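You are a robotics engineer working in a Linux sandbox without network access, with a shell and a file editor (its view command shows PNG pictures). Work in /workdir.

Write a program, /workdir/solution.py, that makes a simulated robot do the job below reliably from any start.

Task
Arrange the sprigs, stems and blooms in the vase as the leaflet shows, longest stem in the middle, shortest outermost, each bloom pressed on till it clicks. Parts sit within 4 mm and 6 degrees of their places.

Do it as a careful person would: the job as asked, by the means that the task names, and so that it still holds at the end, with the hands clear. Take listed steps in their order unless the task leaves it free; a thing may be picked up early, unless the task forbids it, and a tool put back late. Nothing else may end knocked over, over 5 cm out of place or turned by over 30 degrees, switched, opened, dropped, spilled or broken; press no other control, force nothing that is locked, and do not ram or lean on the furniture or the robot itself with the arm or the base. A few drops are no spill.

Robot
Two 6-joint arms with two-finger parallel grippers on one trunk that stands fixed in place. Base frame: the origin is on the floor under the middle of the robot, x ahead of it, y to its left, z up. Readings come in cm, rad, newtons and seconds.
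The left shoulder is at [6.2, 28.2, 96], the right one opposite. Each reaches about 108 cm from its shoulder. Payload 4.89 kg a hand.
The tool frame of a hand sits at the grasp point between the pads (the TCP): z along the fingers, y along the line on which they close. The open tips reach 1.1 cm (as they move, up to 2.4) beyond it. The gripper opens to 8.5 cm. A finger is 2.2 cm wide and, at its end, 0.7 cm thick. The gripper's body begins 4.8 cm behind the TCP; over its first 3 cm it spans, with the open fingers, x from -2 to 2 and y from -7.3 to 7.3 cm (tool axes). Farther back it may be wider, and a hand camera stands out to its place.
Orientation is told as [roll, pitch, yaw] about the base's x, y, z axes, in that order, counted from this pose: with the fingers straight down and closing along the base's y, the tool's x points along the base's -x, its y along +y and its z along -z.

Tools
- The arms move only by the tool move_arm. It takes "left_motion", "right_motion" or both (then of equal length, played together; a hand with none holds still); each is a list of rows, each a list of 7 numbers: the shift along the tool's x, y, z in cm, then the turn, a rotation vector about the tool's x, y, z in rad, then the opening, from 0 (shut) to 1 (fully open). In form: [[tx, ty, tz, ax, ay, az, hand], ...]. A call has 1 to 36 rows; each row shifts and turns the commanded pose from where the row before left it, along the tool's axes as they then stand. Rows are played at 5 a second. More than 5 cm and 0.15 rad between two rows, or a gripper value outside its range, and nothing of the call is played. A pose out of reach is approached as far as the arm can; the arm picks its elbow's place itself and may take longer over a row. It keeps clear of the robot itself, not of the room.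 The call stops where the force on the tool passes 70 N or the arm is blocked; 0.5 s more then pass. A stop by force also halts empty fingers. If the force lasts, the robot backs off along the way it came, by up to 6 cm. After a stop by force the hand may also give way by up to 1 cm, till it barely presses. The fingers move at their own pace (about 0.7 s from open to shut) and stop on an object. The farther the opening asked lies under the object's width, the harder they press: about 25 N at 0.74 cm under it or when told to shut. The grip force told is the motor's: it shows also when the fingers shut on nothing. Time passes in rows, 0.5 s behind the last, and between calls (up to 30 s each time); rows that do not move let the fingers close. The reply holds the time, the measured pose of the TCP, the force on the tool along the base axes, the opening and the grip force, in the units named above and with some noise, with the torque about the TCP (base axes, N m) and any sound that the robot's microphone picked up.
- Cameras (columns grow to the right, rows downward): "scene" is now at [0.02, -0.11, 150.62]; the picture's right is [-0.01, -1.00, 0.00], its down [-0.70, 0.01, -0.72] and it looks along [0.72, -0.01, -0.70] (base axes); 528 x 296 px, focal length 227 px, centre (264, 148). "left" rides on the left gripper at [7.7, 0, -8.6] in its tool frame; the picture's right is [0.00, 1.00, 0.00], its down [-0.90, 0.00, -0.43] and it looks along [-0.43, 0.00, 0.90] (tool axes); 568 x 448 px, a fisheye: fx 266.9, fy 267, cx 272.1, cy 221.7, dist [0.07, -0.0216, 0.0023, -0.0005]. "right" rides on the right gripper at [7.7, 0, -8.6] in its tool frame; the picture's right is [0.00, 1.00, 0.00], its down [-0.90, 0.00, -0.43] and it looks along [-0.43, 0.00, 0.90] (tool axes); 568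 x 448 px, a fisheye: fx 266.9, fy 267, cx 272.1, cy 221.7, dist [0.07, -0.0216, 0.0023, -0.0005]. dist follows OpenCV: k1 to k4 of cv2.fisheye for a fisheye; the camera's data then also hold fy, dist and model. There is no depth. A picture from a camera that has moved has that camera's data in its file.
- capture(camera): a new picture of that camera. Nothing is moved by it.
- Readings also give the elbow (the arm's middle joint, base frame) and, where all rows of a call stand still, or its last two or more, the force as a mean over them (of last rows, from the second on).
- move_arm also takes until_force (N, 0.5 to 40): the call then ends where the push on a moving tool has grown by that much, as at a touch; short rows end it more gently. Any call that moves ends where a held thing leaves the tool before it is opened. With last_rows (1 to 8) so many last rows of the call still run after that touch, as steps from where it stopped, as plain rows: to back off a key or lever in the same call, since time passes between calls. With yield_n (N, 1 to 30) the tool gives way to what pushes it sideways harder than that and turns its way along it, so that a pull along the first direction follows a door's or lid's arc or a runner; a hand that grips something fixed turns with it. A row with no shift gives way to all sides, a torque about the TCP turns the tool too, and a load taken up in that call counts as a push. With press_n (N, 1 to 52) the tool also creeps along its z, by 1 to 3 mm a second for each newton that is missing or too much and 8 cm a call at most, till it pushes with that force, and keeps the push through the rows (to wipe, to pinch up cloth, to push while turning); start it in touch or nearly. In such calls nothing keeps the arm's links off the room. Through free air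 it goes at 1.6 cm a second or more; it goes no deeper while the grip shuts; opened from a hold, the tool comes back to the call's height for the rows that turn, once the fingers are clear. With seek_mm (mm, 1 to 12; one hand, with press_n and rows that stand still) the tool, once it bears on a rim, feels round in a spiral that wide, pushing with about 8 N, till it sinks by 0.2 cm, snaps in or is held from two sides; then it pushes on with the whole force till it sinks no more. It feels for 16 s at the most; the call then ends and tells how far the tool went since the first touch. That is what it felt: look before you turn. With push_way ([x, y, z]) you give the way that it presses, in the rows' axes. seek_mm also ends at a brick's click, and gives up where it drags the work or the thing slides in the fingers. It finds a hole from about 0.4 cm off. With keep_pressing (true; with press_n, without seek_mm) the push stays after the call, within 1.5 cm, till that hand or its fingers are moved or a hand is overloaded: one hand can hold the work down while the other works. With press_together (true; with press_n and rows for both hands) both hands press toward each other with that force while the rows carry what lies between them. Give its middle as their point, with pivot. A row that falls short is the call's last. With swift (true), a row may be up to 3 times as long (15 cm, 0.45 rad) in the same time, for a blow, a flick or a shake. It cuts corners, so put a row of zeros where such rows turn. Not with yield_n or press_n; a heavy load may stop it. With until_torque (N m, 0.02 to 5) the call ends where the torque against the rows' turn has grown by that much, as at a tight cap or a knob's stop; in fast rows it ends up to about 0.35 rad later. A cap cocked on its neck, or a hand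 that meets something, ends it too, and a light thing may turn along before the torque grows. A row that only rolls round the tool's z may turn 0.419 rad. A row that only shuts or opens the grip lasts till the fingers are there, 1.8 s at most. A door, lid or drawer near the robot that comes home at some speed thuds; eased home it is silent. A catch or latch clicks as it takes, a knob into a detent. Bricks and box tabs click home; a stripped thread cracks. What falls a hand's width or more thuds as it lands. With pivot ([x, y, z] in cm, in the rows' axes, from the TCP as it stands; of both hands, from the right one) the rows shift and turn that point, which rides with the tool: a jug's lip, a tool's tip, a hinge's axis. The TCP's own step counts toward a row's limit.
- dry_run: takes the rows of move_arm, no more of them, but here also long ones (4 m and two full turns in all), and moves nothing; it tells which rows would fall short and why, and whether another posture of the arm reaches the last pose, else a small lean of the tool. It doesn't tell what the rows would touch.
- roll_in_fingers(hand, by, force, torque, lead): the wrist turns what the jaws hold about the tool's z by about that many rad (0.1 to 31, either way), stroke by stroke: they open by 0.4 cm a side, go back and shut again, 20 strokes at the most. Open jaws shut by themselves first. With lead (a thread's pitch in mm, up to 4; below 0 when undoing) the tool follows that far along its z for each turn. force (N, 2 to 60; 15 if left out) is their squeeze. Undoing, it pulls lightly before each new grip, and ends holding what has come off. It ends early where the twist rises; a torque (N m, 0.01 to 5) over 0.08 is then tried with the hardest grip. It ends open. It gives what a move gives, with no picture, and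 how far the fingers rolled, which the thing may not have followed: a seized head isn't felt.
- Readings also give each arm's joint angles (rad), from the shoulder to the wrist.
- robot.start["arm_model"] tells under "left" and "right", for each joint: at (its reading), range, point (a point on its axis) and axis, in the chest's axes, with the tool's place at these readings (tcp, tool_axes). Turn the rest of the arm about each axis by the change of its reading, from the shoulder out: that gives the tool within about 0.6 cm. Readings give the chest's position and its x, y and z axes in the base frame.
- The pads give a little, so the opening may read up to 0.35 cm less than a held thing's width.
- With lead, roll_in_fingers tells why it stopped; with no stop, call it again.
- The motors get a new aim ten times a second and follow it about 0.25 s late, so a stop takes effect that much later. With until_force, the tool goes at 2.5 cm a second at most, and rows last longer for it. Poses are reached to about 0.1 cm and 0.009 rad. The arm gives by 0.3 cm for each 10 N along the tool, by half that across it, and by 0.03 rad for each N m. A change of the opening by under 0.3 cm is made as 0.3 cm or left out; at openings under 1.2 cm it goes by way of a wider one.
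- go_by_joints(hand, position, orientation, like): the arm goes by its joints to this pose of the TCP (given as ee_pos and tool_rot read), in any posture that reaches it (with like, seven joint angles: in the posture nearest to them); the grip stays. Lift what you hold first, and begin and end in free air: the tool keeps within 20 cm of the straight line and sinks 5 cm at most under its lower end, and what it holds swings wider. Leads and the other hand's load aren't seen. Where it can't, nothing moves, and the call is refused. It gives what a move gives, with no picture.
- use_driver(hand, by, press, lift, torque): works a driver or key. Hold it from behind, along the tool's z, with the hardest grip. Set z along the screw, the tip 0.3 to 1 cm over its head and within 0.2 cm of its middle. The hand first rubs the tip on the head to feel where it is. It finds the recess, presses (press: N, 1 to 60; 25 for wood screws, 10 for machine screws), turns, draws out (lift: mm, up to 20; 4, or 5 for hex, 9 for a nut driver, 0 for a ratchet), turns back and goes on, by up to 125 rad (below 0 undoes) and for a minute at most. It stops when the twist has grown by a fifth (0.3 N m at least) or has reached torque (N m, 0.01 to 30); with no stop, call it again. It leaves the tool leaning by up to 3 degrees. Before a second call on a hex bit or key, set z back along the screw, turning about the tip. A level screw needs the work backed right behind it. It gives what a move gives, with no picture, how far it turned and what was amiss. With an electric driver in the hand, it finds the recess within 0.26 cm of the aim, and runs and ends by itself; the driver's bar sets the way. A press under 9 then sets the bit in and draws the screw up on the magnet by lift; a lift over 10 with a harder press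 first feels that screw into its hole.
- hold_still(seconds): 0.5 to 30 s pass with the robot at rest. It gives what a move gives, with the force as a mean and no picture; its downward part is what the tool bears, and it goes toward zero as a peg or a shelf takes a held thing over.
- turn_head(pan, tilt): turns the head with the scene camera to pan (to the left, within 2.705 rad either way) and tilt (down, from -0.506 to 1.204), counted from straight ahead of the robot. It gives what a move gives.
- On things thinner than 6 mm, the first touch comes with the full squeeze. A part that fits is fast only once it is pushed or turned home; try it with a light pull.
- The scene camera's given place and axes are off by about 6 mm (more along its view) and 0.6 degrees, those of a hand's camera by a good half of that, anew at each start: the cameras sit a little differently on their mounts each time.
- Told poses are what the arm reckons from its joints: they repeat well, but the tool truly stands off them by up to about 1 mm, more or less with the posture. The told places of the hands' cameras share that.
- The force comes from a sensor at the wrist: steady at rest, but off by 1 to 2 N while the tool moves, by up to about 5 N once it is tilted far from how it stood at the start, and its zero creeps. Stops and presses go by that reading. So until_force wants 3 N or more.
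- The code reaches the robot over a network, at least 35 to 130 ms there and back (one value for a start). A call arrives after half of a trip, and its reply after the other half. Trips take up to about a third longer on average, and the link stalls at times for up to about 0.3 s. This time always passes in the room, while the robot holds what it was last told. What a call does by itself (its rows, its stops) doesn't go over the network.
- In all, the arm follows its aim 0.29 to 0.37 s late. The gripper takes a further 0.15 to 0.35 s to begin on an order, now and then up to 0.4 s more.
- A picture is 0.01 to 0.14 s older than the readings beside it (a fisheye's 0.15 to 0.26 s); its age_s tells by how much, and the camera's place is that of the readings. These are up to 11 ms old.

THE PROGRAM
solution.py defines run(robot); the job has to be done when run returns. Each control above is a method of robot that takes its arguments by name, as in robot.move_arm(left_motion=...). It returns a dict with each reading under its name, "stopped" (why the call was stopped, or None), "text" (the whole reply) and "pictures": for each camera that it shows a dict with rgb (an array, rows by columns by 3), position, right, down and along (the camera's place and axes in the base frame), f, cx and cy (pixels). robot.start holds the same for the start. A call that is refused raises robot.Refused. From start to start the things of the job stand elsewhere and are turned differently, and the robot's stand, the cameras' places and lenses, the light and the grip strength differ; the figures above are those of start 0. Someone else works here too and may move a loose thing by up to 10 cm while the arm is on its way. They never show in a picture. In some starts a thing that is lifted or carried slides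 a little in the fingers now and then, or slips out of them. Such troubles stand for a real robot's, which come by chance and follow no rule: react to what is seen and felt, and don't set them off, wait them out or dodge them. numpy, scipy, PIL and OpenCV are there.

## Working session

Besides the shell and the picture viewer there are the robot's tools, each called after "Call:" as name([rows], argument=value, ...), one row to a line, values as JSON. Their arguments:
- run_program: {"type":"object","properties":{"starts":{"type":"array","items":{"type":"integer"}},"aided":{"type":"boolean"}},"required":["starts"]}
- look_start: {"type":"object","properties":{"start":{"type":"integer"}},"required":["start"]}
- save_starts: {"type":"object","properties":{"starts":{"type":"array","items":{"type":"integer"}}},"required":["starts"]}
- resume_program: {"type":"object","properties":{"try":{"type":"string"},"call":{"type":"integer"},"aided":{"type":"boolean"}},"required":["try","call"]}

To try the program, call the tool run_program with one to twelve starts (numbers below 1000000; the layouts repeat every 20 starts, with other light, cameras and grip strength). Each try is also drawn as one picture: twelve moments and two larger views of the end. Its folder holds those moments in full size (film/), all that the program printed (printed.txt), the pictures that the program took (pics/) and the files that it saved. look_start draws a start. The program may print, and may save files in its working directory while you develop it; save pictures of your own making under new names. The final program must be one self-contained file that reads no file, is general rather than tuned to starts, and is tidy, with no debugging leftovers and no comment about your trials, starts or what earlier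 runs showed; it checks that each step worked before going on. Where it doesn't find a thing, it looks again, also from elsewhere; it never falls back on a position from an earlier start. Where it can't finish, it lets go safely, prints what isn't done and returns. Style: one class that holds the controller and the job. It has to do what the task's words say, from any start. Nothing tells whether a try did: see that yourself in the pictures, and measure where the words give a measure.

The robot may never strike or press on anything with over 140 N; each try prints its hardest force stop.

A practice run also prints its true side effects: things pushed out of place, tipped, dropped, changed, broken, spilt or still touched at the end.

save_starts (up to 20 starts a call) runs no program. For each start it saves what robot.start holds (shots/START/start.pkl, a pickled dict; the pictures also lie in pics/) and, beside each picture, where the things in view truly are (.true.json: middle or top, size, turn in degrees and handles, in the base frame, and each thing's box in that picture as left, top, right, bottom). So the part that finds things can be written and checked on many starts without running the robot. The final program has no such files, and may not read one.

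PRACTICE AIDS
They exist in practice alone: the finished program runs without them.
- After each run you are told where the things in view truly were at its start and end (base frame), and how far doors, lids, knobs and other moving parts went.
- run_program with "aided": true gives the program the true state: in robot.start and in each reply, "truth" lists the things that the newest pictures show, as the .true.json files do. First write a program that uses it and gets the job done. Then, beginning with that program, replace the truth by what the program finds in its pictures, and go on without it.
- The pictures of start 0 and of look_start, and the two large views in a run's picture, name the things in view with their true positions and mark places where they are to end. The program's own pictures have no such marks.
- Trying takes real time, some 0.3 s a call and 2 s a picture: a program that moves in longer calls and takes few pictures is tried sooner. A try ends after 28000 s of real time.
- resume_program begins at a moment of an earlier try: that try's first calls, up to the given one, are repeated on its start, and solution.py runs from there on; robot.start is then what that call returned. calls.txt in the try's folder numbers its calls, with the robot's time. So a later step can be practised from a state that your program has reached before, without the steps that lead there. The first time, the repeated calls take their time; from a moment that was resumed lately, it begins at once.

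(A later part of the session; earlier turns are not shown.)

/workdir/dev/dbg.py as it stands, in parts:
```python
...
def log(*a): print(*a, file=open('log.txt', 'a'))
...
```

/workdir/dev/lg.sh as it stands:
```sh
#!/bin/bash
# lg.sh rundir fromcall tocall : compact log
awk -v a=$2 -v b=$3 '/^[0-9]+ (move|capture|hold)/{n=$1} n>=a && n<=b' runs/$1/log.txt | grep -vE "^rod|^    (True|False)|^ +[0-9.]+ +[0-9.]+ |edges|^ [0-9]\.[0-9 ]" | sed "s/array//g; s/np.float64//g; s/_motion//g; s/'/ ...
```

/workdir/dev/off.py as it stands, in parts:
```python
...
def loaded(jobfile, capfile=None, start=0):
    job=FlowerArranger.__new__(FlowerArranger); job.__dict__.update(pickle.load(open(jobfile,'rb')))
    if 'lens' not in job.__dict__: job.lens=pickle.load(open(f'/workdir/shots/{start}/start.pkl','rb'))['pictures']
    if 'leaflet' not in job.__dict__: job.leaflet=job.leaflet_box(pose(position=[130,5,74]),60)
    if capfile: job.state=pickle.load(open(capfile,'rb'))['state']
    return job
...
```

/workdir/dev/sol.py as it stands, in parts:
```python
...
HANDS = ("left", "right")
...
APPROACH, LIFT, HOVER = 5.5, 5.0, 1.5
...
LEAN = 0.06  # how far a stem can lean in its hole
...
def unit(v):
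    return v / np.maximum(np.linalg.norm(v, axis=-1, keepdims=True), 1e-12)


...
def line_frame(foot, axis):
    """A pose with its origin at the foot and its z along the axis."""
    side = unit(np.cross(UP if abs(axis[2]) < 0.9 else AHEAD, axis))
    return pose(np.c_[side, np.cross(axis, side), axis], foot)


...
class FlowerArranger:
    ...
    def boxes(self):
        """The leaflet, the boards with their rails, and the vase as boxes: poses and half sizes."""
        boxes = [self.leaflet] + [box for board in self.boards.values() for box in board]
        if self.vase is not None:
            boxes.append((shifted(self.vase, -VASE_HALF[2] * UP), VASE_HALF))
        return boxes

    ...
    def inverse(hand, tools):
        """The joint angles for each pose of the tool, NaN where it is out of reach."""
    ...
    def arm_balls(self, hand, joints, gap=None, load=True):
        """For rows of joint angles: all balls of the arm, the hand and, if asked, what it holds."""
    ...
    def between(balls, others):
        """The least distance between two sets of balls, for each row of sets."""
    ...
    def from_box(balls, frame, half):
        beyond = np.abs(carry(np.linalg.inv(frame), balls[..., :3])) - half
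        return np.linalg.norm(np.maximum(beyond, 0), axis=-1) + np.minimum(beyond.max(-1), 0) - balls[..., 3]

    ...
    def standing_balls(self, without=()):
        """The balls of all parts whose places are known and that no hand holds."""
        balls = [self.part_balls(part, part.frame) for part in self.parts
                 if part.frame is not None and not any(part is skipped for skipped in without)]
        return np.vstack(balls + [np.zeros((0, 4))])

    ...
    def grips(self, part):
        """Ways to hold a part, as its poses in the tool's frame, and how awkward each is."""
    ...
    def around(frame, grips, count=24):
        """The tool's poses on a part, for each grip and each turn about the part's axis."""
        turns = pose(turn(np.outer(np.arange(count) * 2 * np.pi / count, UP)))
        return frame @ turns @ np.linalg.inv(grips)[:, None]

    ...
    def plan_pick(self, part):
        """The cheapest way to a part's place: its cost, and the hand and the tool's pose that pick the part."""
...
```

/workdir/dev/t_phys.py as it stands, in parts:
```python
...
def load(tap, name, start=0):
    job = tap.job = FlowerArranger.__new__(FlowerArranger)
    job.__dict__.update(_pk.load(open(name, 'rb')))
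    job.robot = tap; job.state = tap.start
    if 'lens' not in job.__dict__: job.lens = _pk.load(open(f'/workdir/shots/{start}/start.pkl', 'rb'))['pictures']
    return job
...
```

```bash
cd /workdir; ls runs/021_start24 | grep -v "^c[0-9]"; cat > dev/ev.sh <<'E'
#!/bin/bash
# ev.sh run [fromcall tocall] : event lines with call numbers
awk -v a=${2:-0} -v b=${3:-99999} '/^[0-9]+ (move|capture|hold)/{n=$1; next} n>=a && n<=b && /STEP|PLAN|HOVER|AIM|FINISH|INSPECT|LOST|moved|hand-over|APART|LAY|LEAN|NUDGE|TIP|ENTER|found/{print n, $0}' runs/$1/log.txt | sed -E "s/array//g; s/np.float64//g; s/'//g; s/  */ /g; s/([0-9]\.[0-9][0-9])[0-9]+/\1/g; s/[][()]//g; s/  */ /g" | cut -c1-${4:-150}
E
chmod +x dev/ev.sh; dev/ev.sh 021_start24 40 | grep -vE "found (pink|red|yel|pur|ora|sho|med|lon)"
```

```text
calls.txt
film
film.png
job043.pkl
job062.pkl
job082.pkl
log.txt
pics
printed.txt
solution.py
43 found sprig 93.33 -4.88 74.37 0.16 0.98 0.11 93.33, -4.93, 74.39, 0.17, 0.98, 0.1 , 0.96
43 found sprig 90.16 -26.3 74.94 -0.01 -0.06 1. 89.95, -26.41, 74.95, 0.05, -0.03, 1. , 1.0
43 found sprig 89.63 -18.2 74.94 0.05 -0.1 0.99 89.92, -18.36, 74.94, -0.03, -0.05, 1. , 1.0
43 STEP sprig 6 call 43 cpu 28
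43 PLAN sprig 89.95 -26.41 74.95 0.05 -0.03 1. 1.13 right 89.21 -26.56 80.79 0.84 0.01 -0.54
48 HOVER right 0.60
53 AIM 2 expected -0. 0. 1. 79.31 -1.78 81.92 seen 0.04 0.02 1. 79.25 -1.74 82.25
57 ENTER 0. 0. 0. True 0.83
62 FINISH sprig False 1.0
62 STEP sprig 5 call 62 cpu 32
62 PLAN sprig 89.92 -18.36 74.94 -0.03 -0.05 1. 1.20 left 88.74 -17.9 80.81 0.58 -0.39 -0.71
68 HOVER left 0.56
73 AIM 2 expected -0. 0. 1. 73.43 -2.44 81.99 seen 0.01 0. 1. 73.47 -2.36 82.15
77 ENTER 0. 0. 0. True 0.87
82 FINISH sprig False 1.0
82 STEP sprig 7 call 82 cpu 36
82 PLAN sprig 93.33 -4.93 74.39 0.17 0.98 0.1 7.25 right 93.57 -3.52 76.62 0.06 0.35 -0.94
88 LOST sprig 0.0
96 found sprig 93.74 -2.17 74.84 0.18 0.98 -0.03 93.7 , -2.16, 74.91, 0.21, 0.97, -0.07, 0.80
96 PLAN sprig 93.7 -2.16 74.91 0.21 0.97 -0.07 inf left 92.83 -1.25 74.86 0.95 0.3 -0.03
96 PLAN sprig 93.7 -2.16 74.91 0.21 0.97 -0.07 inf left 94.37 5.86 74.34 0.95 0.3 -0.03
96 PLAN sprig 93.7 -2.16 74.91 0.21 0.97 -0.07 inf left 92.83 -1.25 74.86 0.95 0.3 -0.03
96 PLAN sprig 93.7 -2.16 74.91 0.21 0.97 -0.07 inf left 94.37 5.86 74.34 0.95 0.3 -0.03
96 PLAN sprig 93.7 -2.16 74.91 0.21 0.97 -0.07 inf left 92.83 -1.25 74.86 0.95 0.3 -0.03
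96 PLAN sprig 93.7 -2.16 74.91 0.21 0.97 -0.07 inf left 94.37 5.86 74.34 0.95 0.3 -0.03
96 PLAN sprig 93.7 -2.16 74.91 0.21 0.97 -0.07 inf left 92.83 -1.25 74.86 0.95 0.3 -0.03
96 PLAN sprig 93.7 -2.16 74.91 0.21 0.97 -0.07 inf left 94.37 5.86 74.34 0.95 0.3 -0.03
96 PLAN sprig 93.7 -2.16 74.91 0.21 0.97 -0.07 inf left 92.83 -1.25 74.86 0.95 0.3 -0.03
96 PLAN sprig 93.7 -2.16 74.91 0.21 0.97 -0.07 inf left 94.37 5.86 74.34 0.95 0.3 -0.03
96 PLAN sprig 93.7 -2.16 74.91 0.21 0.97 -0.07 inf left 92.83 -1.25 74.86 0.95 0.3 -0.03
96 PLAN sprig 93.7 -2.16 74.91 0.21 0.97 -0.07 inf left 94.37 5.86 74.34 0.95 0.3 -0.03
96 PLAN sprig 93.7 -2.16 74.91 0.21 0.97 -0.07 inf left 92.83 -1.25 74.86 0.95 0.3 -0.03
96 PLAN sprig 93.7 -2.16 74.91 0.21 0.97 -0.07 inf left 94.37 5.86 74.34 0.95 0.3 -0.03
106 INSPECT sprig 1.0
106 INSPECT sprig 1.0
```

```bash
cd /workdir && dev/ev.sh 021_start34 250 | grep -vE "found (pink|red|yel|pur|ora)" | tail -40
```

```text
264 FINISH pink True 1.0
268 LEAN pink -0.18 0.2 -0. pink bloom, 86.2, 15.2, 88.9, -159.0, 2 86.26 14.9 
268 STEP red 4 call 268 cpu 117
268 PLAN red 73.44 -19.62 74.82 0. 0. 1. 0.29 right 73.44 -19.62 78.62 0. 0. -1.
274 HOVER right 0.18
279 AIM 2 expected -0. 0. 1. 72.37 7.18 89.19 seen 0. 0.01 1. 72.37 7.13 89.26
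283 AIM 4 expected 0. 0.01 1. 72.38 7.09 89.26 seen -0. -0.01 1. 72.41 7.1 89.3 
287 ENTER 0. 0. 0. False -0.03
293 ENTER 0.13 0. 0. False -0.04
299 ENTER -0.13 0. 0. False -0.04
303 ENTER 0.07 0.11 0. False 0.62
309 FINISH red True 1.0
313 LEAN red 0.05 0.23 -0. red bloom, 72.4, 7.4, 88.9, -180.0, 1 72.27 7.13
313 STEP medium 1 call 313 cpu 125
313 PLAN medium 82.07 32.54 76.53 0.99 -0.15 -0. 3.14 left 87.16 31.76 78.68 -0. 0. -1.
319 HOVER left inf
325 hand-over 0.5 -0.45 0.74 73.32 -14.1 86.48 None
325 LOST medium 0.0
347 found medium 84.66 50. 76.38 0.99 -0.15 -0.01 84.65, 50.01, 76.36, 0.99, -0.15, -0. , 1.0
347 PLAN medium 84.78 50.27 76.41 0.99 -0.15 0. inf left 89.4 50.72 76.43 0.37 -0.93 0. 
347 PLAN medium 84.65 50.01 76.36 0.99 -0.15 -0. inf left 89.27 50.46 76.35 0.37 -0.93 -0. 
347 PLAN medium 84.78 50.27 76.41 0.99 -0.15 0. inf left 89.4 50.72 76.43 0.37 -0.93 0. 
347 PLAN medium 84.65 50.01 76.36 0.99 -0.15 -0. inf left 89.27 50.46 76.35 0.37 -0.93 -0. 
347 PLAN medium 84.78 50.27 76.41 0.99 -0.15 0. inf left 89.4 50.72 76.43 0.37 -0.93 0. 
347 PLAN medium 84.65 50.01 76.36 0.99 -0.15 -0. inf left 89.27 50.46 76.35 0.37 -0.93 -0. 
347 PLAN medium 84.78 50.27 76.41 0.99 -0.15 0. inf left 89.4 50.72 76.43 0.37 -0.93 0. 
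347 PLAN medium 84.65 50.01 76.36 0.99 -0.15 -0. inf left 89.27 50.46 76.35 0.37 -0.93 -0. 
347 PLAN medium 84.78 50.27 76.41 0.99 -0.15 0. inf left 89.4 50.72 76.43 0.37 -0.93 0. 
347 PLAN medium 84.65 50.01 76.36 0.99 -0.15 -0. inf left 89.27 50.46 76.35 0.37 -0.93 -0. 
347 PLAN medium 84.78 50.27 76.41 0.99 -0.15 0. inf left 89.4 50.72 76.43 0.37 -0.93 0. 
347 PLAN medium 84.65 50.01 76.36 0.99 -0.15 -0. inf left 89.27 50.46 76.35 0.37 -0.93 -0. 
347 PLAN medium 84.78 50.27 76.41 0.99 -0.15 0. inf left 89.4 50.72 76.43 0.37 -0.93 0. 
347 PLAN medium 84.65 50.01 76.36 0.99 -0.15 -0. inf left 89.27 50.46 76.35 0.37 -0.93 -0. 
356 INSPECT sprig 1.0
356 INSPECT sprig 1.0
356 INSPECT sprig 1.0
356 INSPECT short 1.0
356 INSPECT short 1.0
356 INSPECT pink 1.0
356 INSPECT red 1.0
```

```bash
cd /workdir && dev/lg.sh 021_start24 83 96 170; cat dev/near.py; cat dev/why.py
```

```text
83 move t 200.7 {left: 12} | l [56.55, 33.62, 113.42] [0.016, -0.199, 0.002] F[0.6, -0.4, 0.0] gap 1.88 0.1 
84 move t 204.6 {right: 16} | r [93.26, -5.33, 81.89] [0.0, -0.361, 1.403] F[0.0, -0.4, -0.3] gap 1.88 0.1 
85 capture right
86 move t 207.8 {right: 6, until_force: 7} | r [93.59, -3.51, 76.71] [0.0, -0.361, 1.403] F[-0.5, -0.9, 1.4] gap 1.88 0.0 
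87 move t 209.6 {right: 1} | r [93.59, -3.54, 76.71] [0.0, -0.363, 1.403] F[-0.4, -0.6, 2.6] gap 0.53 28.8 
88 move t 211.3 {right: 5} | r [93.58, -3.4, 81.62] [-0.002, -0.363, 1.403] F[0.3, -0.2, -0.2] gap 0.0 24.3 stopped in row 5 (right hand): the held thing left the tool; t
 LOST sprig 0.0
89 move t 212.6 {right: 1} | r [93.58, -3.4, 81.63] [-0.002, -0.363, 1.403] F[0.4, -0.7, -0.4] gap 1.2 0.2 
90 move t 214.0 {right: 1} | r [93.58, -3.39, 81.63] [-0.002, -0.363, 1.405] F[0.5, -0.2, -0.1] gap 1.88 0.1 
91 move t 216.3 {right: 7} | r [85.6, -7.99, 96.11] [-0.002, -0.396, 0.787] F[-0.3, -0.2, -1.0] gap 1.88 0.1 
92 capture right
93 move t 218.9 {right: 8} | r [85.42, 4.97, 92.94] [-0.381, -0.297, 0.246] F[0.6, 0.2, -1.8] gap 1.88 0.1 
94 capture right
95 move t 224.1 {right: 21} | r [90.86, 0.67, 95.65] [0.157, 0.3, -2.299] F[0.6, 0.4, -1.5] gap 1.88 0.0 
96 capture right
 found sprig [93.74 -2.17 74.84] [ 0.18 0.98 -0.03] (([93.7 , -2.16, 74.91]), ([ 0.21, 0.97, -0.07]), (0.803921568627451))
PLAN sprig [93.7 -2.16 74.91] [ 0.21 0.97 -0.07] inf left [92.83 -1.25 74.86] [ 0.95 0.3 -0.03]
PLAN sprig [93.7 -2.16 74.91] [ 0.21 0.97 -0.07] inf left [94.37 5.86 74.34] [ 0.95 0.3 -0.03]
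PLAN sprig [93.7 -2.16 74.91] [ 0.21 0.97 -0.07] inf left [92.83 -1.25 74.86] [ 0.95 0.3 -0.03]
PLAN sprig [93.7 -2.16 74.91] [ 0.21 0.97 -0.07] inf left [94.37 5.86 74.34] [ 0.95 0.3 -0.03]
PLAN sprig [93.7 -2.16 74.91] [ 0.21 0.97 -0.07] inf left [92.83 -1.25 74.86] [ 0.95 0.3 -0.03]
PLAN sprig [93.7 -2.16 74.91] [ 0.21 0.97 -0.07] inf left [94.37 5.86 74.34] [ 0.95 0.3 -0.03]
PLAN sprig [93.7 -2.16 74.91] [ 0.21 0.97 -0.07] inf left [92.83 -1.25 74.86] [ 0.95 0.3 -0.03]
PLAN sprig [93.7 -2.16 74.91] [ 0.21 0.97 -0.07] inf left [94.37 5.86 74.34] [ 0.95 0.3 -0.03]
PLAN sprig [93.7 -2.16 74.91] [ 0.21 0.97 -0.07] inf left [92.83 -1.25 74.86] [ 0.95 0.3 -0.03]
PLAN sprig [93.7 -2.16 74.91] [ 0.21 0.97 -0.07] inf left [94.37 5.86 74.34] [ 0.95 0.3 -0.03]
PLAN sprig [93.7 -2.16 74.91] [ 0.21 0.97 -0.07] inf left [92.83 -1.25 74.86] [ 0.95 0.3 -0.03]
PLAN sprig [93.7 -2.16 74.91] [ 0.21 0.97 -0.07] inf left [94.37 5.86 74.34] [ 0.95 0.3 -0.03]
PLAN sprig [93.7 -2.16 74.91] [ 0.21 0.97 -0.07] inf left [92.83 -1.25 74.86] [ 0.95 0.3 -0.03]
PLAN sprig [93.7 -2.16 74.91] [ 0.21 0.97 -0.07] inf left [94.37 5.86 74.34] [ 0.95 0.3 -0.03]
# near.py out rundir x y z [n] : crops of the nearest views around a point, boxes drawn
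import sys; sys.path.insert(0,'/workdir/dev')
from off import *
def crops(d,p,n=3,half=9):
    job=loaded(sorted(glob.glob(d+'/job*.pkl'))[-1]); out=[]
    vs=[]
    for f in sorted(glob.glob(d+'/c[0-9]*.pkl')):
        c=pickle.load(open(f,'rb'))['picture']; r=p-c['position']
        if unit(r)@c['along']>0.75: vs.append((np.linalg.norm(r),f))
    for _,f in sorted(vs):
        v=view_of(job,f,fix=False)
        if not job.open_to(v,p[None])[0]: continue
        F=line_frame(p,unit(p-v.frame[:3,3])); g=np.linspace(-half,half,420); X,Y=np.meshgrid(g,g)
        pts=carry(F,np.stack([-X,-Y,0*X],-1).reshape(-1,3)).reshape(420,420,3)
        im=np.clip(job.sample(v,v.rgb,pts)*1.2,0,255).astype(np.uint8).copy()
        def px(q):
            e=v.frame[:3,3]; r=q-e; q=e+r*(((p-e)@F[:3,2])/(r@F[:3,2]))[:,None]; l=carry(np.linalg.inv(F),q)[:,:2]
            return np.int32((half-l)/(2*half)*419)
        for fr,h in job.boxes()[1:]:
            c=carry(fr,h*np.array([[1,1,1],[1,-1,1],[-1,-1,1],[-1,1,1]])); cv2.polylines(im,[px(c)],True,(255,0,0),1)
        cv2.putText(im,f[-7:-4],(3,15),0,.5,(255,255,0)); out.append(im)
        if len(out)==n: break
    return out+[np.zeros((420,420,3),np.uint8)]*(n-len(out))
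if __name__=='__main__':
    a=sys.argv[1:]; ims=[]
    while a: ims+=crops(a[0],np.array(a[1:4],float)); a=a[4:]
    grid(ims,3)
# why.py rundir jobfile : why no plan for the next part
import sys; sys.path.insert(0,'/workdir/dev')
from off import *
d=sys.argv[1]; jf=sorted(glob.glob(d+'/job*.pkl'))[int(sys.argv[2]) if len(sys.argv)>2 else -1]
job=loaded(jf,sorted(glob.glob(d+'/c[0-9]*.pkl'))[-1])
part=next(p for p in job.parts if not p.placed)
part.frame=next(p.frame for p in job.loose() if p.name==part.name)
print(part.name,part.frame[:3,3],part.frame[:3,2],'leaflet',job.leaflet[0][:3,3])
print(job.plan_pick(part)[:2])
grips=part.grips
def desc(g):
    ax=g[:3,2]; h=-g[0,3]/ax[0] if abs(ax[0])>1e-6 else np.nan
    return f"h{h:.1f} s{np.degrees(np.arctan2(-ax[0],-ax[2])):.0f} d{g[2,3]+h*ax[2]:.1f}"
tools=job.around(part.frame,grips).reshape(-1,4,4)
for hand in HANDS:
    _,c=job.pick_costs(hand,part,grips)
    print(hand,'picks',[desc(grips[i])+f" {c[i].min():.1f} {len(job.takings(part,grips[i],grips,part.put_costs[OTHER[hand]])[1])}" for i in np.flatnonzero(np.isfinite(c.min(1)))])
    q=job.inverse(hand,tools); ok=np.isfinite(q[:,0]); print(hand,ok.sum())
    if ok.any():
        b=job.arm_balls(hand,q[ok],1.9,load=False)
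        t=(b[...,2]-74-b[...,3]).min(1)
        bx=[job.from_box(b,*x).min(1) for x in job.boxes()]
        pt=job.between(b,job.standing_balls([part]))
        allv=np.c_[t,np.transpose(bx),pt]
        o=np.argsort(-allv.min(1))[:4]
        for i in o: print(allv[i],tools[ok][i][:3,2],desc(grips[np.flatnonzero(ok)[i]//24]), 'lifted',np.isfinite(job.inverse(hand,shifted(tools[ok][i],5*UP))[0,0]),'backed',np.isfinite(job.inverse(hand,job.backed(tools[ok][i],5.5))[0,0]))
```

```bash
cd /workdir && dev/lg.sh 021_start34 314 330 200; dev/ev.sh 021_start28 400 | grep -vE "found (pink|red|yel|pur|ora)" | tail -42
```

```text
314 move t 769.3 {right: 16} | r [56.5, -33.66, 113.34] [-0.016, -0.201, 0.002] F[0.9, 1.0, 0.8] gap 1.97 0.1 
315 move t 772.5 {left: 12} | l [87.09, 31.84, 84.18] [-0.003, 0.0, -0.15] F[-1.0, 1.0, 0.4] gap 1.89 0.1 
316 capture left
317 move t 775.8 {left: 6, until_force: 7} | l [87.19, 31.76, 78.65] [-0.003, 0.0, -0.15] F[-0.9, 0.5, 0.9] gap 1.89 0.1 
318 move t 777.4 {left: 1} | l [87.17, 31.75, 78.65] [0.005, 0.002, -0.15] F[-0.9, 0.5, 1.2] gap 0.49 22.8 
319 move t 779.2 {left: 5} | l [87.18, 31.76, 83.67] [0.005, 0.003, -0.15] F[-1.0, 0.7, 0.1] gap 0.49 22.8 
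HOVER left inf
320 move t 784.8 {left: 21} | l [74.41, -15.85, 91.65] [0.274, -0.829, -0.735] F[-1.3, 2.8, 3.5] gap 0.49 23.0 
321 move t 787.2 {right: 8} | r [74.72, -23.81, 99.2] [0.723, -0.105, -0.155] F[-0.8, 0.4, 1.5] gap 1.97 0.1 stopped in row 8 (left hand): the held thing left the tool; the commanded pose is now the m
322 move t 792.9 {right: 24} | r [73.31, -25.57, 90.72] [-1.747, -0.014, -2.66] F[-1.6, -1.0, 4.3] gap 1.97 0.1 
323 capture right
324 move t 798.1 {right: 21} | r [83.19, -23.68, 92.46] [0.806, 0.426, -0.326] F[-1.2, -0.5, 2.2] gap 1.97 0.1 
325 capture right
 hand-over [ 0.5 -0.45 0.74 73.32 -14.1 86.48] None
 LOST medium 0.0
326 move t 799.8 {left: 1} | l [74.4, -15.85, 91.67] [0.274, -0.829, -0.735] F[-1.8, 2.8, 3.6] gap 1.19 0.0 
327 move t 801.2 {left: 1} | l [74.4, -15.85, 91.66] [0.274, -0.829, -0.735] F[-1.7, 2.7, 3.5] gap 1.89 0.0 
328 move t 805.1 {left: 15} | l [56.56, 33.59, 113.38] [0.019, -0.202, -0.002] F[-1.0, 0.8, 1.4] gap 1.89 0.1 
329 move t 808.0 {right: 8} | r [71.1, -17.55, 94.4] [0.255, -0.068, -0.749] F[0.2, 0.7, 0.8] gap 1.97 0.0 
330 capture right
480 ENTER 0. 0. 0. False -0.05
485 ENTER 0.13 0. 0. False -0.06
488 ENTER -0.13 0. 0. False -0.05
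493 ENTER 0.07 0.11 0. False -0.06
497 ENTER -0.07 -0.11 0. False -0.06
503 ENTER -0.06 0.11 0. False -0.04
509 ENTER 0.06 -0.11 0. False -0.04
511 HOVER right 0.23
516 AIM 2 expected -0. 0. 1. 86.67 12.48 92.43 seen 0. 0. 1. 86.64 12.49 92.34
520 ENTER 0. 0. 0. False 0.57
526 FINISH purple True 1.0
530 LEAN purple 0.09 0.08 -0. purple bloom, 86.6, 12.6, 91.9, -19.0, 1 86.66 12.5 
530 STEP long 2 call 530 cpu 131
530 PLAN long 81.25 34. 76.41 0.99 0.14 -0. 5.48 left 87.87 34.67 78.54 -0.02 0.13 -0.99
536 LOST long 0.0
544 found long 81.19 34.08 76.56 0.99 0.14 0. 81.19, 34.07, 76.56, 0.99, 0.14, -0. , 1.0
544 PLAN long 81.19 34.07 76.56 0.99 0.14 -0. 5.53 left 91.19 35.49 78.63 0.26 0.04 -0.97
549 HOVER left inf
554 hand-over 0.69 -0.71 0.17 68.49 4.07 85.1 0.69 -0.71 0.17 68.64 4.16 84.88
559 HOVER right 3.25
565 AIM 2 expected -0. -0. 1. 82.81 13.08 82.17 seen -0.01 -0.01 1. 82.72 13. 82.06
565 HOVER right inf
566 HOVER right inf
567 LOST long 0.0
582 found long 80.85 0.18 74.42 0.99 0.17 0. 80.85, 0.17, 74.4 , 0.99, 0.17, 0. , 1.0
582 PLAN long 80.85 0.17 74.4 0.99 0.17 0. inf left 86.57 2.3 74.4 0.64 -0.77 0. 
582 PLAN long 80.85 0.17 74.4 0.99 0.17 0. inf left 86.57 2.3 74.4 0.64 -0.77 0. 
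582 PLAN long 80.85 0.17 74.4 0.99 0.17 0. inf left 86.57 2.3 74.4 0.64 -0.77 0. 
582 PLAN long 80.85 0.17 74.4 0.99 0.17 0. inf left 86.57 2.3 74.4 0.64 -0.77 0. 
582 PLAN long 80.85 0.17 74.4 0.99 0.17 0. inf left 86.57 2.3 74.4 0.64 -0.77 0. 
582 PLAN long 80.85 0.17 74.4 0.99 0.17 0. inf left 86.57 2.3 74.4 0.64 -0.77 0. 
591 INSPECT sprig 1.0
591 INSPECT sprig 1.0
591 INSPECT sprig 1.0
591 INSPECT short 1.0
591 INSPECT short 0.98
591 INSPECT pink 1.0
591 INSPECT red 0.96
591 INSPECT medium 1.0
591 INSPECT medium 1.0
591 INSPECT yellow 1.0
591 INSPECT purple 0.97
```

```bash
cd /workdir && dev/lg.sh 021_start28 531 538 200;  dev/lg.sh 021_start28 545 568 200 | grep -v capture; python3 dev/why.py runs/021_start28 2>&1 | tail -14 | cut -c1-250
```

```text
531 move t 1196.1 {right: 14} | r [56.4, -33.45, 113.53] [-0.023, -0.201, 0.0] F[-0.5, 1.1, -0.1] gap 1.95 0.0 
532 move t 1199.3 {left: 12} | l [87.98, 33.95, 83.98] [0.126, 0.002, 0.141] F[-1.5, 0.1, -1.4] gap 1.85 0.1 
533 capture left
534 move t 1202.5 {left: 6, until_force: 7} | l [87.87, 34.73, 78.59] [0.135, 0.0, 0.141] F[-1.3, 0.3, -1.3] gap 1.85 0.2 
535 move t 1204.0 {left: 1} | l [87.87, 34.74, 78.58] [0.135, 0.0, 0.141] F[-0.9, 0.5, -1.2] gap 0.53 26.1 
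536 move t 1205.4 {left: 5} | l [87.86, 34.65, 83.34] [0.135, -0.002, 0.141] F[-1.2, 0.5, -1.6] gap 0.0 22.6 stopped in row 5 (left hand): the held thing left the tool; the commanded pose is now the m
 LOST long 0.0
537 move t 1206.7 {left: 1} | l [87.86, 34.65, 83.31] [0.135, 0.0, 0.141] F[-1.2, 0.1, -1.6] gap 1.19 0.1 
538 move t 1208.0 {left: 1} | l [87.86, 34.65, 83.31] [0.135, 0.0, 0.141] F[-1.2, 0.1, -1.7] gap 1.88 0.1 
545 move t 1226.2 {left: 20} | l [89.77, 35.3, 83.94] [-0.005, -0.262, 0.141] F[0.1, 0.2, -2.0] gap 1.88 0.1 
547 move t 1229.3 {left: 6, until_force: 7} | l [91.16, 35.41, 78.62] [0.003, -0.262, 0.138] F[-0.1, 0.3, -1.9] gap 1.88 0.0 
548 move t 1230.6 {left: 1} | l [91.16, 35.41, 78.63] [0.003, -0.262, 0.138] F[-0.2, 0.3, -1.4] gap 0.56 25.4 
549 move t 1232.3 {left: 5} | l [91.16, 35.41, 83.62] [0.003, -0.26, 0.138] F[-0.3, 0.0, -2.3] gap 0.56 25.2 
HOVER left inf
550 move t 1238.1 {left: 24} | l [75.33, -2.61, 88.81] [-0.12, -0.43, -0.766] F[2.0, 1.8, -3.1] gap 0.56 25.9 
551 move t 1241.1 {right: 10} | r [76.59, -11.24, 96.68] [0.787, -0.361, -0.131] F[0.2, -1.2, 0.3] gap 1.95 0.1 
553 move t 1243.3 {right: 7} | r [71.9, -10.63, 92.02] [0.707, -0.738, 0.38] F[0.9, -0.9, 0.4] gap 1.95 0.2 
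 hand-over [ 0.69 -0.71 0.17 68.49 4.07 85.1 ] [ 0.69 -0.71 0.17 68.64 4.16 84.88]
555 move t 1247.1 {right: 13} | r [81.14, -12.57, 90.44] [1.061, 0.436, 0.077] F[0.1, -1.3, -0.1] gap 1.95 0.0 
556 move t 1249.9 {right: 6, until_force: 7} | r [79.61, -7.9, 88.01] [1.061, 0.435, 0.077] F[0.5, -2.0, -0.1] gap 1.95 0.1 
557 move t 1251.2 {right: 1} | r [79.61, -7.91, 88.02] [1.061, 0.435, 0.077] F[0.6, -1.7, -0.4] gap 0.53 25.6 
558 move t 1252.5 {left: 1} | l [75.33, -2.62, 88.83] [-0.12, -0.43, -0.766] F[1.9, 0.9, -3.0] gap 1.88 0.1 
559 move t 1254.2 {left: 5} | l [74.1, -0.52, 93.75] [-0.12, -0.431, -0.766] F[2.2, 1.7, -3.0] gap 1.88 0.1 
HOVER right 3.2595002723121493
560 move t 1257.1 {left: 11} | l [56.54, 33.59, 113.43] [0.021, -0.203, -0.007] F[0.1, -0.1, -1.7] gap 1.88 0.2 
561 move t 1266.2 {right: 29} | r [82.13, 13.13, 98.77] [0.003, -0.529, -0.145] F[-0.1, 0.1, 0.5] gap 0.53 25.7 
562 move t 1270.4 {left: 14} | l [89.1, 17.64, 84.92] [-1.016, 0.033, 0.225] F[5.9, 2.2, -4.7] gap 1.88 0.0 
564 move t 1275.7 {left: 22} | l [83.63, 19.3, 84.82] [1.245, 0.138, 2.735] F[6.1, 3.4, -5.5] gap 1.88 0.1 
AIM 2 expected [-0. -0. 1. 82.81 13.08 82.17] seen [-0.01 -0.01 1. 82.72 13. 82.06]
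 vase [-0.02 0. -0.08 0. ] 2 0.5714007750225392
HOVER right inf
566 move t 1282.0 {left: 25} | l [56.63, 33.57, 113.59] [0.023, -0.195, -0.007] F[-0.3, 0.0, -1.5] gap 1.88 0.0 
HOVER right inf
567 move t 1291.7 {right: 20} | r [77.98, -0.2, 98.35] [0.171, -0.157, 0.183] F[0.1, 0.5, -0.3] gap 0.0 22.9 stopped in row 18 (right hand): the held thing left the tool; the commanded pose is now the
 LOST long 0.0
568 move t 1293.0 {right: 1} | r [77.97, -0.17, 98.34] [0.171, -0.157, 0.185] F[0.6, 0.4, -0.9] gap 1.19 0.1 
long [81.25 34.   76.41] [ 0.99  0.14 -0.  ] leaflet [120.31  15.35  84.55]
(np.float64(5.482832928492976), 'left')
left picks ['h6.7 s-90 d1.3 2.0 40', 'h6.7 s-90 d1.8 0.7 40', 'h6.7 s-90 d2.1 0.7 40', 'h6.7 s-75 d1.8 1.3 40', 'h6.7 s-75 d2.2 0.8 40', 'h6.7 s75 d1.3 1.3 40', 'h6.7 s75 d1.8 0.5 40', 'h6.7 s75 d2.2 0.3 40', 'h6.7 s90 d1.3 0.4 40', 'h6.7 s90 d1.8 0.
left 461
[ 2.13  5.15  1.22  9.32  1.32 36.4  37.   16.53 15.93] [-0. -0. -1.] h15.5 s90 d2.1 lifted True backed True
[ 1.93  6.04  1.03  6.79  1.22 35.77 36.27 15.67 14.17] [ 0.26  0.04 -0.97] h15.5 s105 d2.1 lifted True backed True
[ 1.78  6.07  0.88  8.97  1.32 39.21 39.76 19.27 18.1 ] [ 0.04 -0.26 -0.97] h15.5 s90 d2.1 lifted True backed True
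[ 1.78  5.04  0.87  9.27  1.32 36.3  36.93 16.43 16.  ] [-0. -0. -1.] h15.5 s90 d1.8 lifted True backed True
right picks []
right 0
```

```bash
cd /workdir && python3 - <<'E'
import sys; sys.path.insert(0,'/workdir/dev')
from off import *
ims=[cv2.imread(f)[...,::-1] for f in sorted(glob.glob('runs/021_start24/pics/*_right.png'))[-7:-2]]
print(sorted(glob.glob('runs/021_start24/pics/*'))[-22:])
E
python3 dev/near.py runs/021_start24 93.7 -2 74.6
```

```text
['runs/021_start24/pics/091_right.json', 'runs/021_start24/pics/091_right.png', 'runs/021_start24/pics/094_right.json', 'runs/021_start24/pics/094_right.png', 'runs/021_start24/pics/103_left.json', 'runs/021_start24/pics/103_left.png', 'runs/021_start24/pics/108_right.json', 'runs/021_start24/pics/108_right.png', 'runs/021_start24/pics/116_right.json', 'runs/021_start24/pics/116_right.png', 'runs/021_start24/pics/118_right.json', 'runs/021_start24/pics/118_right.png', 'runs/021_start24/pics/121_right.json', 'runs/021_start24/pics/121_right.png', 'runs/021_start24/pics/125_left.json', 'runs/021_start24/pics/125_left.png', 'runs/021_start24/pics/127_left.json', 'runs/021_start24/pics/127_left.png', 'runs/021_start24/pics/131_right.json', 'runs/021_start24/pics/131_right.png', 'runs/021_start24/pics/133_right.json', 'runs/021_start24/pics/133_right.png']
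```

View /tmp/a.png

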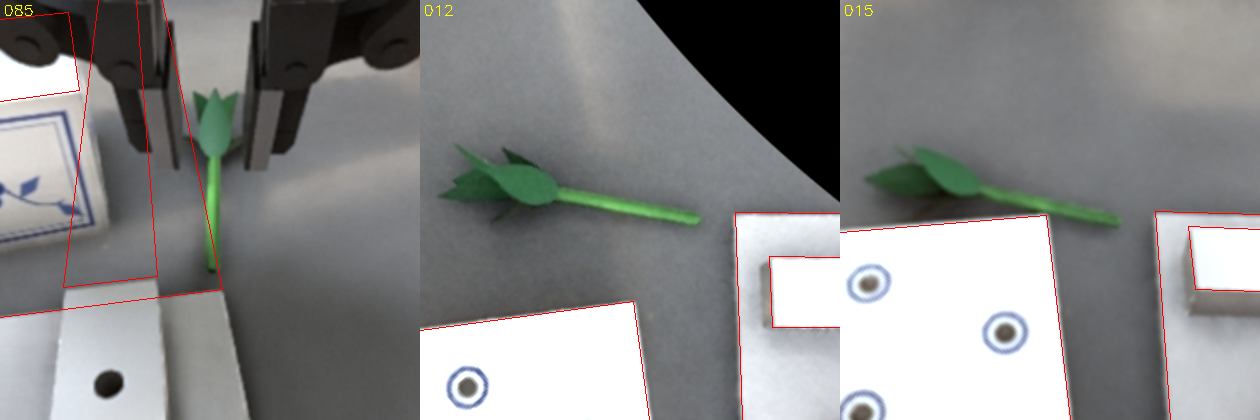

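```bash
cd /workdir && cat > /tmp/v2.py <<'E'
import sys; sys.path.insert(0,'/workdir/dev')
from off import *
job=loaded('/workdir/runs/021_start28/job530.pkl','/workdir/runs/021_start28/c582.pkl')
part=job.parts[11]; part.frame=line_frame(np.array([80.85,.17,74.4]),unit(np.array([.99,.17,0])))
print(job.table, job.plan_pick(part)[:2]); grips=part.grips
def desc(g):
    ax=g[:3,2]; h=-g[0,3]/ax[0] if abs(ax[0])>1e-6 else np.nan
    return f"h{h:.1f} s{np.degrees(np.arctan2(-ax[0],-ax[2])):.0f} d{g[2,3]+h*ax[2]:.1f}"
tools=job.around(part.frame,grips,48).reshape(-1,4,4)
for hand in HANDS:
    q=job.inverse(hand,tools); ok=np.isfinite(q[:,0]); print(hand,ok.sum())
    b=job.arm_balls(hand,q[ok],1.9,load=False)
    t=(b[...,2]-job.table-b[...,3]).min(1); bx=[job.from_box(b,*x).min(1) for x in job.boxes()]; pt=job.between(b,job.standing_balls([part]))
    allv=np.c_[t,np.transpose(bx),pt]
    for i in np.argsort(-allv.min(1))[:4]: print(allv[i],tools[ok][i][:3,2],desc(grips[np.flatnonzero(ok)[i]//48]))
E
python3 /tmp/v2.py; for s in 28 31 32 34 38; do echo == $s; dev/ev.sh 021_start$s | grep -E "LEAN|TIP|NUDGE|FINISH (pink|red|yel|pur|ora)|APART|LAY" | sed -E 's/ [a-z]+ bloom,.*//; s/(NUDGE [a-z]+).*awry ([0-9.]+).*/\1 \2/; s/ -?0\.$//' | tr '\n' '|'; echo; done
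```

```text
74.00724021325047 (np.float64(inf), 'left')
left 916
[-0.41 20.54 18.81 19.3  22.11  3.05  2.35  2.46 -0.05] [ 0.21  0.29 -0.93] h6.7 s105 d2.1
[-0.41 17.39 18.81 19.3  22.11  3.05  2.35  2.46 -0.05] [ 0.21  0.29 -0.93] h6.7 s-105 d2.1
[-0.57 20.55 19.49 20.17 22.52  2.32  1.3   3.35  1.23] [ 0.19  0.41 -0.89] h6.7 s105 d2.1
[-0.57 17.18 19.49 20.17 22.52  2.32  1.3   3.35  1.23] [ 0.19  0.41 -0.89] h6.7 s-105 d2.1
right 613
[-0.07 20.53 16.29 16.73 20.16  4.5   4.2   0.47  0.1 ] [ 0.26  0.04 -0.97] h6.7 s105 d2.1
[-0.07 17.52 16.29 16.73 20.16  4.5   4.2   0.47  0.1 ] [ 0.26  0.04 -0.97] h6.7 s-105 d2.1
[-0.22 18.4  18.93 19.01 21.27  3.31  2.33  2.    0.41] [-0.04  0.26 -0.97] h6.7 s90 d2.1
[-0.24 20.54 17.68 18.12 21.25  3.78  3.27  1.53  0.91] [ 0.23  0.17 -0.96] h6.7 s105 d2.1
== 28
221 FINISH pink True 1.0|225 LEAN pink -0.3 -0.25|225 NUDGE right 0.02|235 LEAN pink 0.21 0.24|266 FINISH red False 1.0|282 LEAN red -0.34 -0.31|282 NUDGE right 0.01|300 LEAN red 0.02 -0.07|387 APART|411 FINISH yellow True 1.0|420 LEAN yellow -0.2 -0.56|420 NUDGE left 0.02|431 LEAN yellow -0.19 -0.29|431 NUDGE right 0.08|442 LEAN yellow 0.46 0.1|442 NUDGE left 0.01|456 LEAN yellow -0.12 0.|526 FINISH purple True 1.0|530 LEAN purple 0.09 0.08|
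== 31
191 FINISH pink True 1.0|195 LEAN pink 0.02 -0.|217 FINISH red True 1.0|221 LEAN red 0.12 -0.02|312 FINISH yellow True 1.0|316 LEAN yellow -0.34 -0.32|316 NUDGE right 0.03|330 LEAN yellow -0.06 0.05|355 FINISH purple True 1.0|359 LEAN purple -0.6 -0.12|359 NUDGE left 0.01|371 LEAN purple -0.01 0.01|439 FINISH orange True 1.0|443 LEAN orange -0.16 -0.02|
== 32
198 FINISH pink True 1.0|202 LEAN pink 0.02 -0.|227 FINISH red False 1.0|242 LEAN red -0.29 -0.38|242 NUDGE right 0.01|255 LEAN red 0.11 0.12|342 FINISH yellow True 1.0|346 LEAN yellow 0.02 0.02|375 FINISH purple True 1.0|379 LEAN purple -0.15 0.25|510 FINISH orange True 1.0|514 LEAN orange -0.1 -0.52|514 NUDGE right 0.05|526 LEAN orange -0.02 0.09|
== 34
264 FINISH pink True 1.0|268 LEAN pink -0.18 0.2|309 FINISH red True 1.0|313 LEAN red 0.05 0.23|
== 38
186 FINISH pink True 1.0|190 LEAN pink -0.13 -0.04|212 FINISH red True 1.0|216 LEAN red -0.37 0.36|216 NUDGE left 0.03|228 LEAN red 0.04 -0.09|315 FINISH yellow False 1.0|329 LEAN yellow -0.31 -0.5|329 NUDGE right 0.05|343 LEAN yellow -0.05 -0.01|372 FINISH purple True 1.0|376 LEAN purple 0.3 -0.5|376 NUDGE left 2.37|376 TIP left 0.38 0.23 -0.11 -0.97|396 LEAN purple -0.37 -0.02|396 NUDGE left 0.02|406 LEAN purple 0.09 0.03|519 FINISH orange True 1.0|523 LEAN orange 0.04 0.02|
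```

```bash
cd /workdir && for s in 28 31 32 34 38; do echo == $s; awk '/STEP/{printf "\n%s:", $2} /ENTER/{printf " %s", $NF} /^HOVER/{printf " H"} /^AIM/{printf " A%s", ($0 ~ /None/ ? "x" : "")} /hand-over/{printf " ho%s", ($0 ~ /None/ ? "x" : "")} /APART/{printf " AP"}' runs/021_start$s/log.txt | tr '\n' '|'; echo; done; python3 dev/lean.py runs/021_start32 runs/021_start28 | grep bloom | cut -c1-200
```

```text
== 28
|sprig: H A 1.01|sprig: H A 0.83|sprig: H A 0.91|short: H ho H A 0.82|short: H ho H A 0.85|pink: H A 0.54|red: H A -0.11 -0.12 0.41|medium: H ho H A 0.84|medium: H ho H A 0.97|yellow: H Ax A AP H A H 0.58|purple: H Ax A -0.05 -0.06 -0.05 -0.06 -0.06 -0.04 -0.04 H A 0.57|long: H ho H A H H
== 31
|sprig: H A 0.94|sprig: H A 0.88|sprig: H ho H A 0.87|short: H ho H A 0.93|short: H A 0.87|pink: H A 0.58|red: H A 0.58|medium: H ho H A 0.92|medium: H ho H A 0.97|yellow: H A A 0.56|purple: H Ax A 0.5|long: H ho H A 0.94|orange: H A A 0.55
== 32
|sprig: H A 0.91|sprig: H A 0.91|sprig: H ho H A 0.87|short: H ho H A 0.85|short: H ho H A 0.88|pink: H A 0.53|red: H A 0.48|medium: H ho H A 0.91|medium: H ho H A 0.98|yellow: H A 0.48|purple: H A -0.01 0.51|long: H ho H A A -0.11 -0.12 -0.12 0.9 H A 0.92|orange: H Ax A -0.16 -0.16 -0.16 -0.18 -0.12 -0.17 0.4
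== 34
|sprig: H A 0.86|sprig: H A 0.9|sprig: H ho H ho H A 0.86|short: H ho H A 0.91|short: H ho H A 0.89|pink: H A 0.57|red: H A A -0.03 -0.04 -0.04 0.62|medium: H hox
== 38
|sprig: H A 0.93|sprig: H A 0.87|sprig: H A 0.86|short: H ho H A 0.84|short: H ho H A 0.88|pink: H A 0.49|red: H A 0.58|medium: H ho H A 0.88|medium: H ho H A 0.84|yellow: H A 0.41|purple: H A A 0.56|long: H ho H A H ho H A 0.93|orange: H A 0.3 -0.01 0.32 -0.03 -0.01 -0.02 0.02 H Ax A 0.59
0 pink bloom | 186 [-0.05, 0.0] z91.0 t1 | 197 [0.04, 0.03] z88.9 t0 | 226 [-0.02, -0.09] z88.9 t1 | 239 [0.08, -0.06] z88.9 t0
4 red bloom | 212 [-0.11, 0.13] z91.3 t0 | 226 [0.39, -0.12] z88.9 t2 | 253 [-0.08, 0.04] z88.9 t0 | 341 [0.4, 0.19] z88.9 t2
0 pink bloom | 206 [-0.03, 0.0] z91.4 t1 | 220 [-0.04, 0.1] z88.9 t1 | 233 [0.11, 0.42] z88.9 t2
4 red bloom | 245 [0.14, -0.05] z91.3 t5 | 265 [-0.4, -0.53] z88.9 t10 | 293 [0.02, 0.03] z88.9 t1 | 329 [0.01, 0.13] z88.9 t0
```

```bash
cd /workdir && dev/lg.sh 021_start28 246 283 175 | grep -vE "capture|^ bloom|^ stem"
```

```text
246 move t 585.1 {right: 15} | r [89.06, 2.39, 92.44] [-0.885, -0.859, 2.367] F[0.8, -2.8, 1.0] gap 1.95 0.1 
AIM 2 expected [ 0. -0. 1. 90.7 11.89 89.25] seen [ 0.05 0.23 0.97 90.85 11.62 89.57]
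248 move t 589.6 {right: 16} | r [56.62, -33.61, 113.45] [-0.017, -0.199, 0.003] F[0.1, 0.3, 0.1] gap 1.95 0.0 
249 move t 590.7 {left: 2} | l [90.11, 11.45, 92.82] [0.244, -0.234, -0.337] F[-0.8, 0.6, -0.2] gap 4.69 27.3 
250 move t 592.0 {left: 3} | l [90.0, 11.56, 91.72] [0.255, -0.237, -0.346] F[-0.4, -0.3, -0.5] gap 4.69 27.7 
251 move t 593.0 {left: 2} | l [90.11, 11.57, 91.63] [0.255, -0.237, -0.346] F[-1.1, -0.5, -0.6] gap 4.69 27.3 
252 move t 594.1 {left: 2} | l [90.11, 11.43, 91.74] [0.242, -0.232, -0.344] F[-0.3, -0.5, -0.7] gap 4.69 27.6 
253 move t 595.2 {left: 2} | l [89.99, 11.53, 91.62] [0.255, -0.237, -0.345] F[-0.4, -0.1, -0.4] gap 4.69 27.7 
254 move t 597.5 {left: 19, until_force: 3.3} | l [89.98, 11.51, 91.43] [0.255, -0.237, -0.345] F[-0.5, 0.1, -0.2] gap 4.69 27.7 STOP8
 ENTER [0. 0. 0.] False -0.11
255 move t 598.4 {left: 1} | l [90.0, 11.52, 91.62] [0.255, -0.237, -0.345] F[-0.7, 0.2, -0.7] gap 4.69 27.6 
256 move t 599.5 {left: 2} | l [90.19, 11.51, 91.72] [0.255, -0.237, -0.345] F[-0.9, -0.2, -0.2] gap 4.69 27.4 
257 move t 601.9 {left: 20, until_force: 3.3} | l [90.18, 11.49, 91.44] [0.255, -0.237, -0.345] F[-0.6, -0.2, 0.1] gap 4.69 27.8 STOP9
 ENTER [0.13 0. 0. ] False -0.12
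258 move t 602.8 {left: 1} | l [90.16, 11.49, 91.62] [0.255, -0.237, -0.345] F[-0.7, -0.2, -0.8] gap 4.69 28.0 
259 move t 603.9 {left: 2} | l [89.94, 11.51, 91.73] [0.246, -0.241, -0.344] F[-0.2, 0.2, -0.3] gap 4.69 27.7 
260 move t 607.6 {left: 20, until_force: 3.3} | l [89.93, 11.46, 90.92] [0.244, -0.242, -0.344] F[-0.6, -0.3, 0.8] gap 4.69 27.9 STOP15
 ENTER [-0.13 0. 0. ] False 0.41
261 move t 608.7 {left: 2} | l [89.93, 11.47, 90.93] [0.244, -0.242, -0.344] F[-0.7, -0.6, 0.5] gap 4.69 27.2 
262 move t 612.6 {left: 16, until_force: 19.0} | l [89.95, 11.46, 90.58] [0.246, -0.253, -0.344] F[-1.2, -1.2, 18.9] gap 4.69 28.0 
263 move t 614.5 {left: 1} | l [89.93, 11.4, 90.64] [0.244, -0.253, -0.344] F[-0.6, 0.3, -0.6] gap 5.51 0.1 
264 move t 616.2 {left: 5} | l [88.28, 10.74, 94.58] [0.25, -0.239, -0.346] F[-0.7, -0.3, -0.8] gap 5.54 0.0 
266 move t 617.9 {left: 1} | l [88.29, 10.74, 94.57] [0.248, -0.239, -0.344] F[-1.1, -0.6, -0.8] gap 1.91 0.1 
 FINISH red False 1.0
267 move t 619.6 {left: 4} | l [89.75, 9.84, 96.19] [0.33, -0.216, -0.484] F[-0.3, -0.3, -1.0] gap 1.91 0.0 
269 move t 624.4 {left: 19} | l [96.15, 19.82, 93.81] [-1.051, 0.028, 0.22] F[7.0, 3.1, -4.5] gap 1.91 0.1 
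271 move t 626.1 {left: 1} | l [96.15, 19.82, 93.83] [-1.051, 0.028, 0.22] F[7.3, 3.0, -4.3] gap 0.0 19.9 
272 move t 627.4 {left: 1} | l [96.15, 19.82, 93.83] [-1.051, 0.028, 0.22] F[7.3, 2.7, -4.6] gap 1.88 0.0 
273 move t 628.9 {left: 3} | l [96.04, 19.85, 93.82] [-1.053, 0.019, 0.22] F[6.9, 2.6, -3.8] gap 1.88 0.1 
275 move t 632.6 {left: 13} | l [90.26, 11.79, 96.65] [-0.01, -0.3, 0.003] F[0.2, 0.2, -1.4] gap 1.88 0.1 
277 move t 634.2 {left: 1} | l [90.25, 11.78, 96.65] [-0.001, -0.3, 0.002] F[0.0, 0.6, -0.9] gap 0.0 22.5 
278 move t 635.5 {left: 1} | l [90.25, 11.78, 96.66] [-0.001, -0.3, 0.002] F[0.2, 0.5, -1.1] gap 1.88 0.0 
279 move t 639.6 {left: 15} | l [86.67, 18.4, 88.8] [-0.761, -0.773, -0.08] F[5.6, 1.6, -3.7] gap 1.88 0.1 
281 move t 645.5 {left: 25} | l [86.28, 19.63, 82.7] [1.1, 0.491, 2.691] F[5.9, 3.4, -4.2] gap 1.88 0.0 
LEAN red [-0.34 -0.31 0. ] [(red bloom, [90.1, 11.5, 88.9], -153.0, 10)] [90.65 11.93]
NUDGE right 0.6398662155282606 awry 0.01189223127740072 [0.75 0.66 0. ] [ 0.26 0.23 -0.94]
283 move t 647.1 {right: 1} | r [56.65, -33.6, 113.43] [-0.017, -0.197, 0.005] F[0.3, 0.1, 0.1] gap 3.43 0.1 
```

```bash
cd /workdir && cat > dev/tw.py <<'E'
# tw.py run name... : truth of parts over the captures, relative to the nearest hole
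import sys,glob,pickle,numpy as np
H=np.array([[x,1.8] for x in(-8,-4,0,4,8)]+[[x,-2.2] for x in(-6,0,6)])
d='/workdir/runs/'+sys.argv[1]; vase=None; L={}
for f in sorted(glob.glob(d+'/c[0-9]*.pkl'),key=lambda f:int(f.split('/c')[-1][:-4])):
    T=pickle.load(open(f,'rb'))['truth'] or []
    vase=next((t for t in T if 'vase' in t['name']),vase)
    if vase is None: continue
    a=np.radians(vase['yaw']); R=np.array([[np.cos(a),-np.sin(a)],[np.sin(a),np.cos(a)]])
    for t in T:
        if 'bloom' in t['name'] and 'board' not in t['name'] and t['centre'][2]>85:
            p=(np.array(t['centre'][:2])-vase['centre'][:2])@R; h=np.linalg.norm(H-p,axis=1).argmin(); off=p-H[h]
            if np.linalg.norm(off)<1.5 and abs(t['centre'][2]-[88.9,91.9,94.9,91.9,88.9,0,0,0][h])<.5:
                l=L.setdefault(t['name'][:4],[]); n=f.split('/c')[-1][:-4]
                if not l or np.linalg.norm(off-l[-1][1])>.17: l.append([n,off,t['tilt'],n])
                else: l[-1][3]=n
for k,l in L.items(): print(k,*[f"| {a}-{e} {b[0]:.1f},{b[1]:.1f} t{c}" for a,b,c,e in l])
E
for s in 32 38 31; do python3 dev/tw.py 021_start$s; dev/ev.sh 021_start$s 150 | grep -E "STEP|FINISH" | awk '{printf "%s %s %s %s|", $1,substr($2,1,1),$3,($2=="FINISH"?$4:"")}'; echo; done
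```

```text
pink | 197-536 0.0,0.0 t0
red  | 226-242 0.4,-0.1 t2 | 253-332 -0.1,0.0 t0 | 341-536 0.4,0.2 t2
yell | 341-358 -0.1,0.0 t0 | 374-434 0.5,0.2 t2 | 445-536 0.4,0.4 t3
purp | 374-405 -0.1,-0.1 t1 | 432-536 -0.5,-0.3 t2
oran | 509-514 0.5,0.2 t2 | 523-536 0.1,-0.1 t0
177 F short False|177 S pink |198 F pink True|202 S red |227 F red False|255 S medium |286 F medium False|286 S medium |320 F medium False|320 S yellow |342 F yellow True|346 S purple |375 F purple True|379 S long |446 F long False|456 S orange |510 F orange True|
pink | 185-532 0.0,-0.0 t0
red  | 211-216 -0.4,-0.0 t2 | 226-532 0.2,0.2 t1
yell | 314-329 0.4,-0.3 t2 | 341-360 0.0,-0.0 t0 | 371-416 0.4,-0.0 t2 | 425-532 -0.5,0.3 t3
purp | 371-376 0.5,0.4 t3 | 394-396 0.0,-0.3 t1 | 404-532 -0.0,0.2 t1
oran | 518-532 -0.1,0.1 t0
164 F short False|164 S pink |186 F pink True|190 S red |212 F red True|228 S medium |261 F medium False|261 S medium |292 F medium False|292 S yellow |315 F yellow False|343 S purple |372 F purple True|406 S long |453 F long False|453 S orange |519 F orange True|
pink | 190-452 -0.1,-0.1 t0
red  | 216-242 0.1,-0.1 t1 | 250-452 0.0,0.2 t1
yell | 311-316 -0.4,0.1 t2 | 328-452 -0.0,0.0 t0
purp | 354-359 -0.3,0.5 t3 | 369-452 -0.0,-0.1 t0
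oran | 438-452 -0.1,0.1 t0
169 F short False|169 S pink |191 F pink True|195 S red |217 F red True|221 S medium |251 F medium False|251 S medium |285 F medium False|285 S yellow |312 F yellow True|330 S purple |355 F purple True|371 S long |402 F long False|412 S orange |439 F orange True|
```

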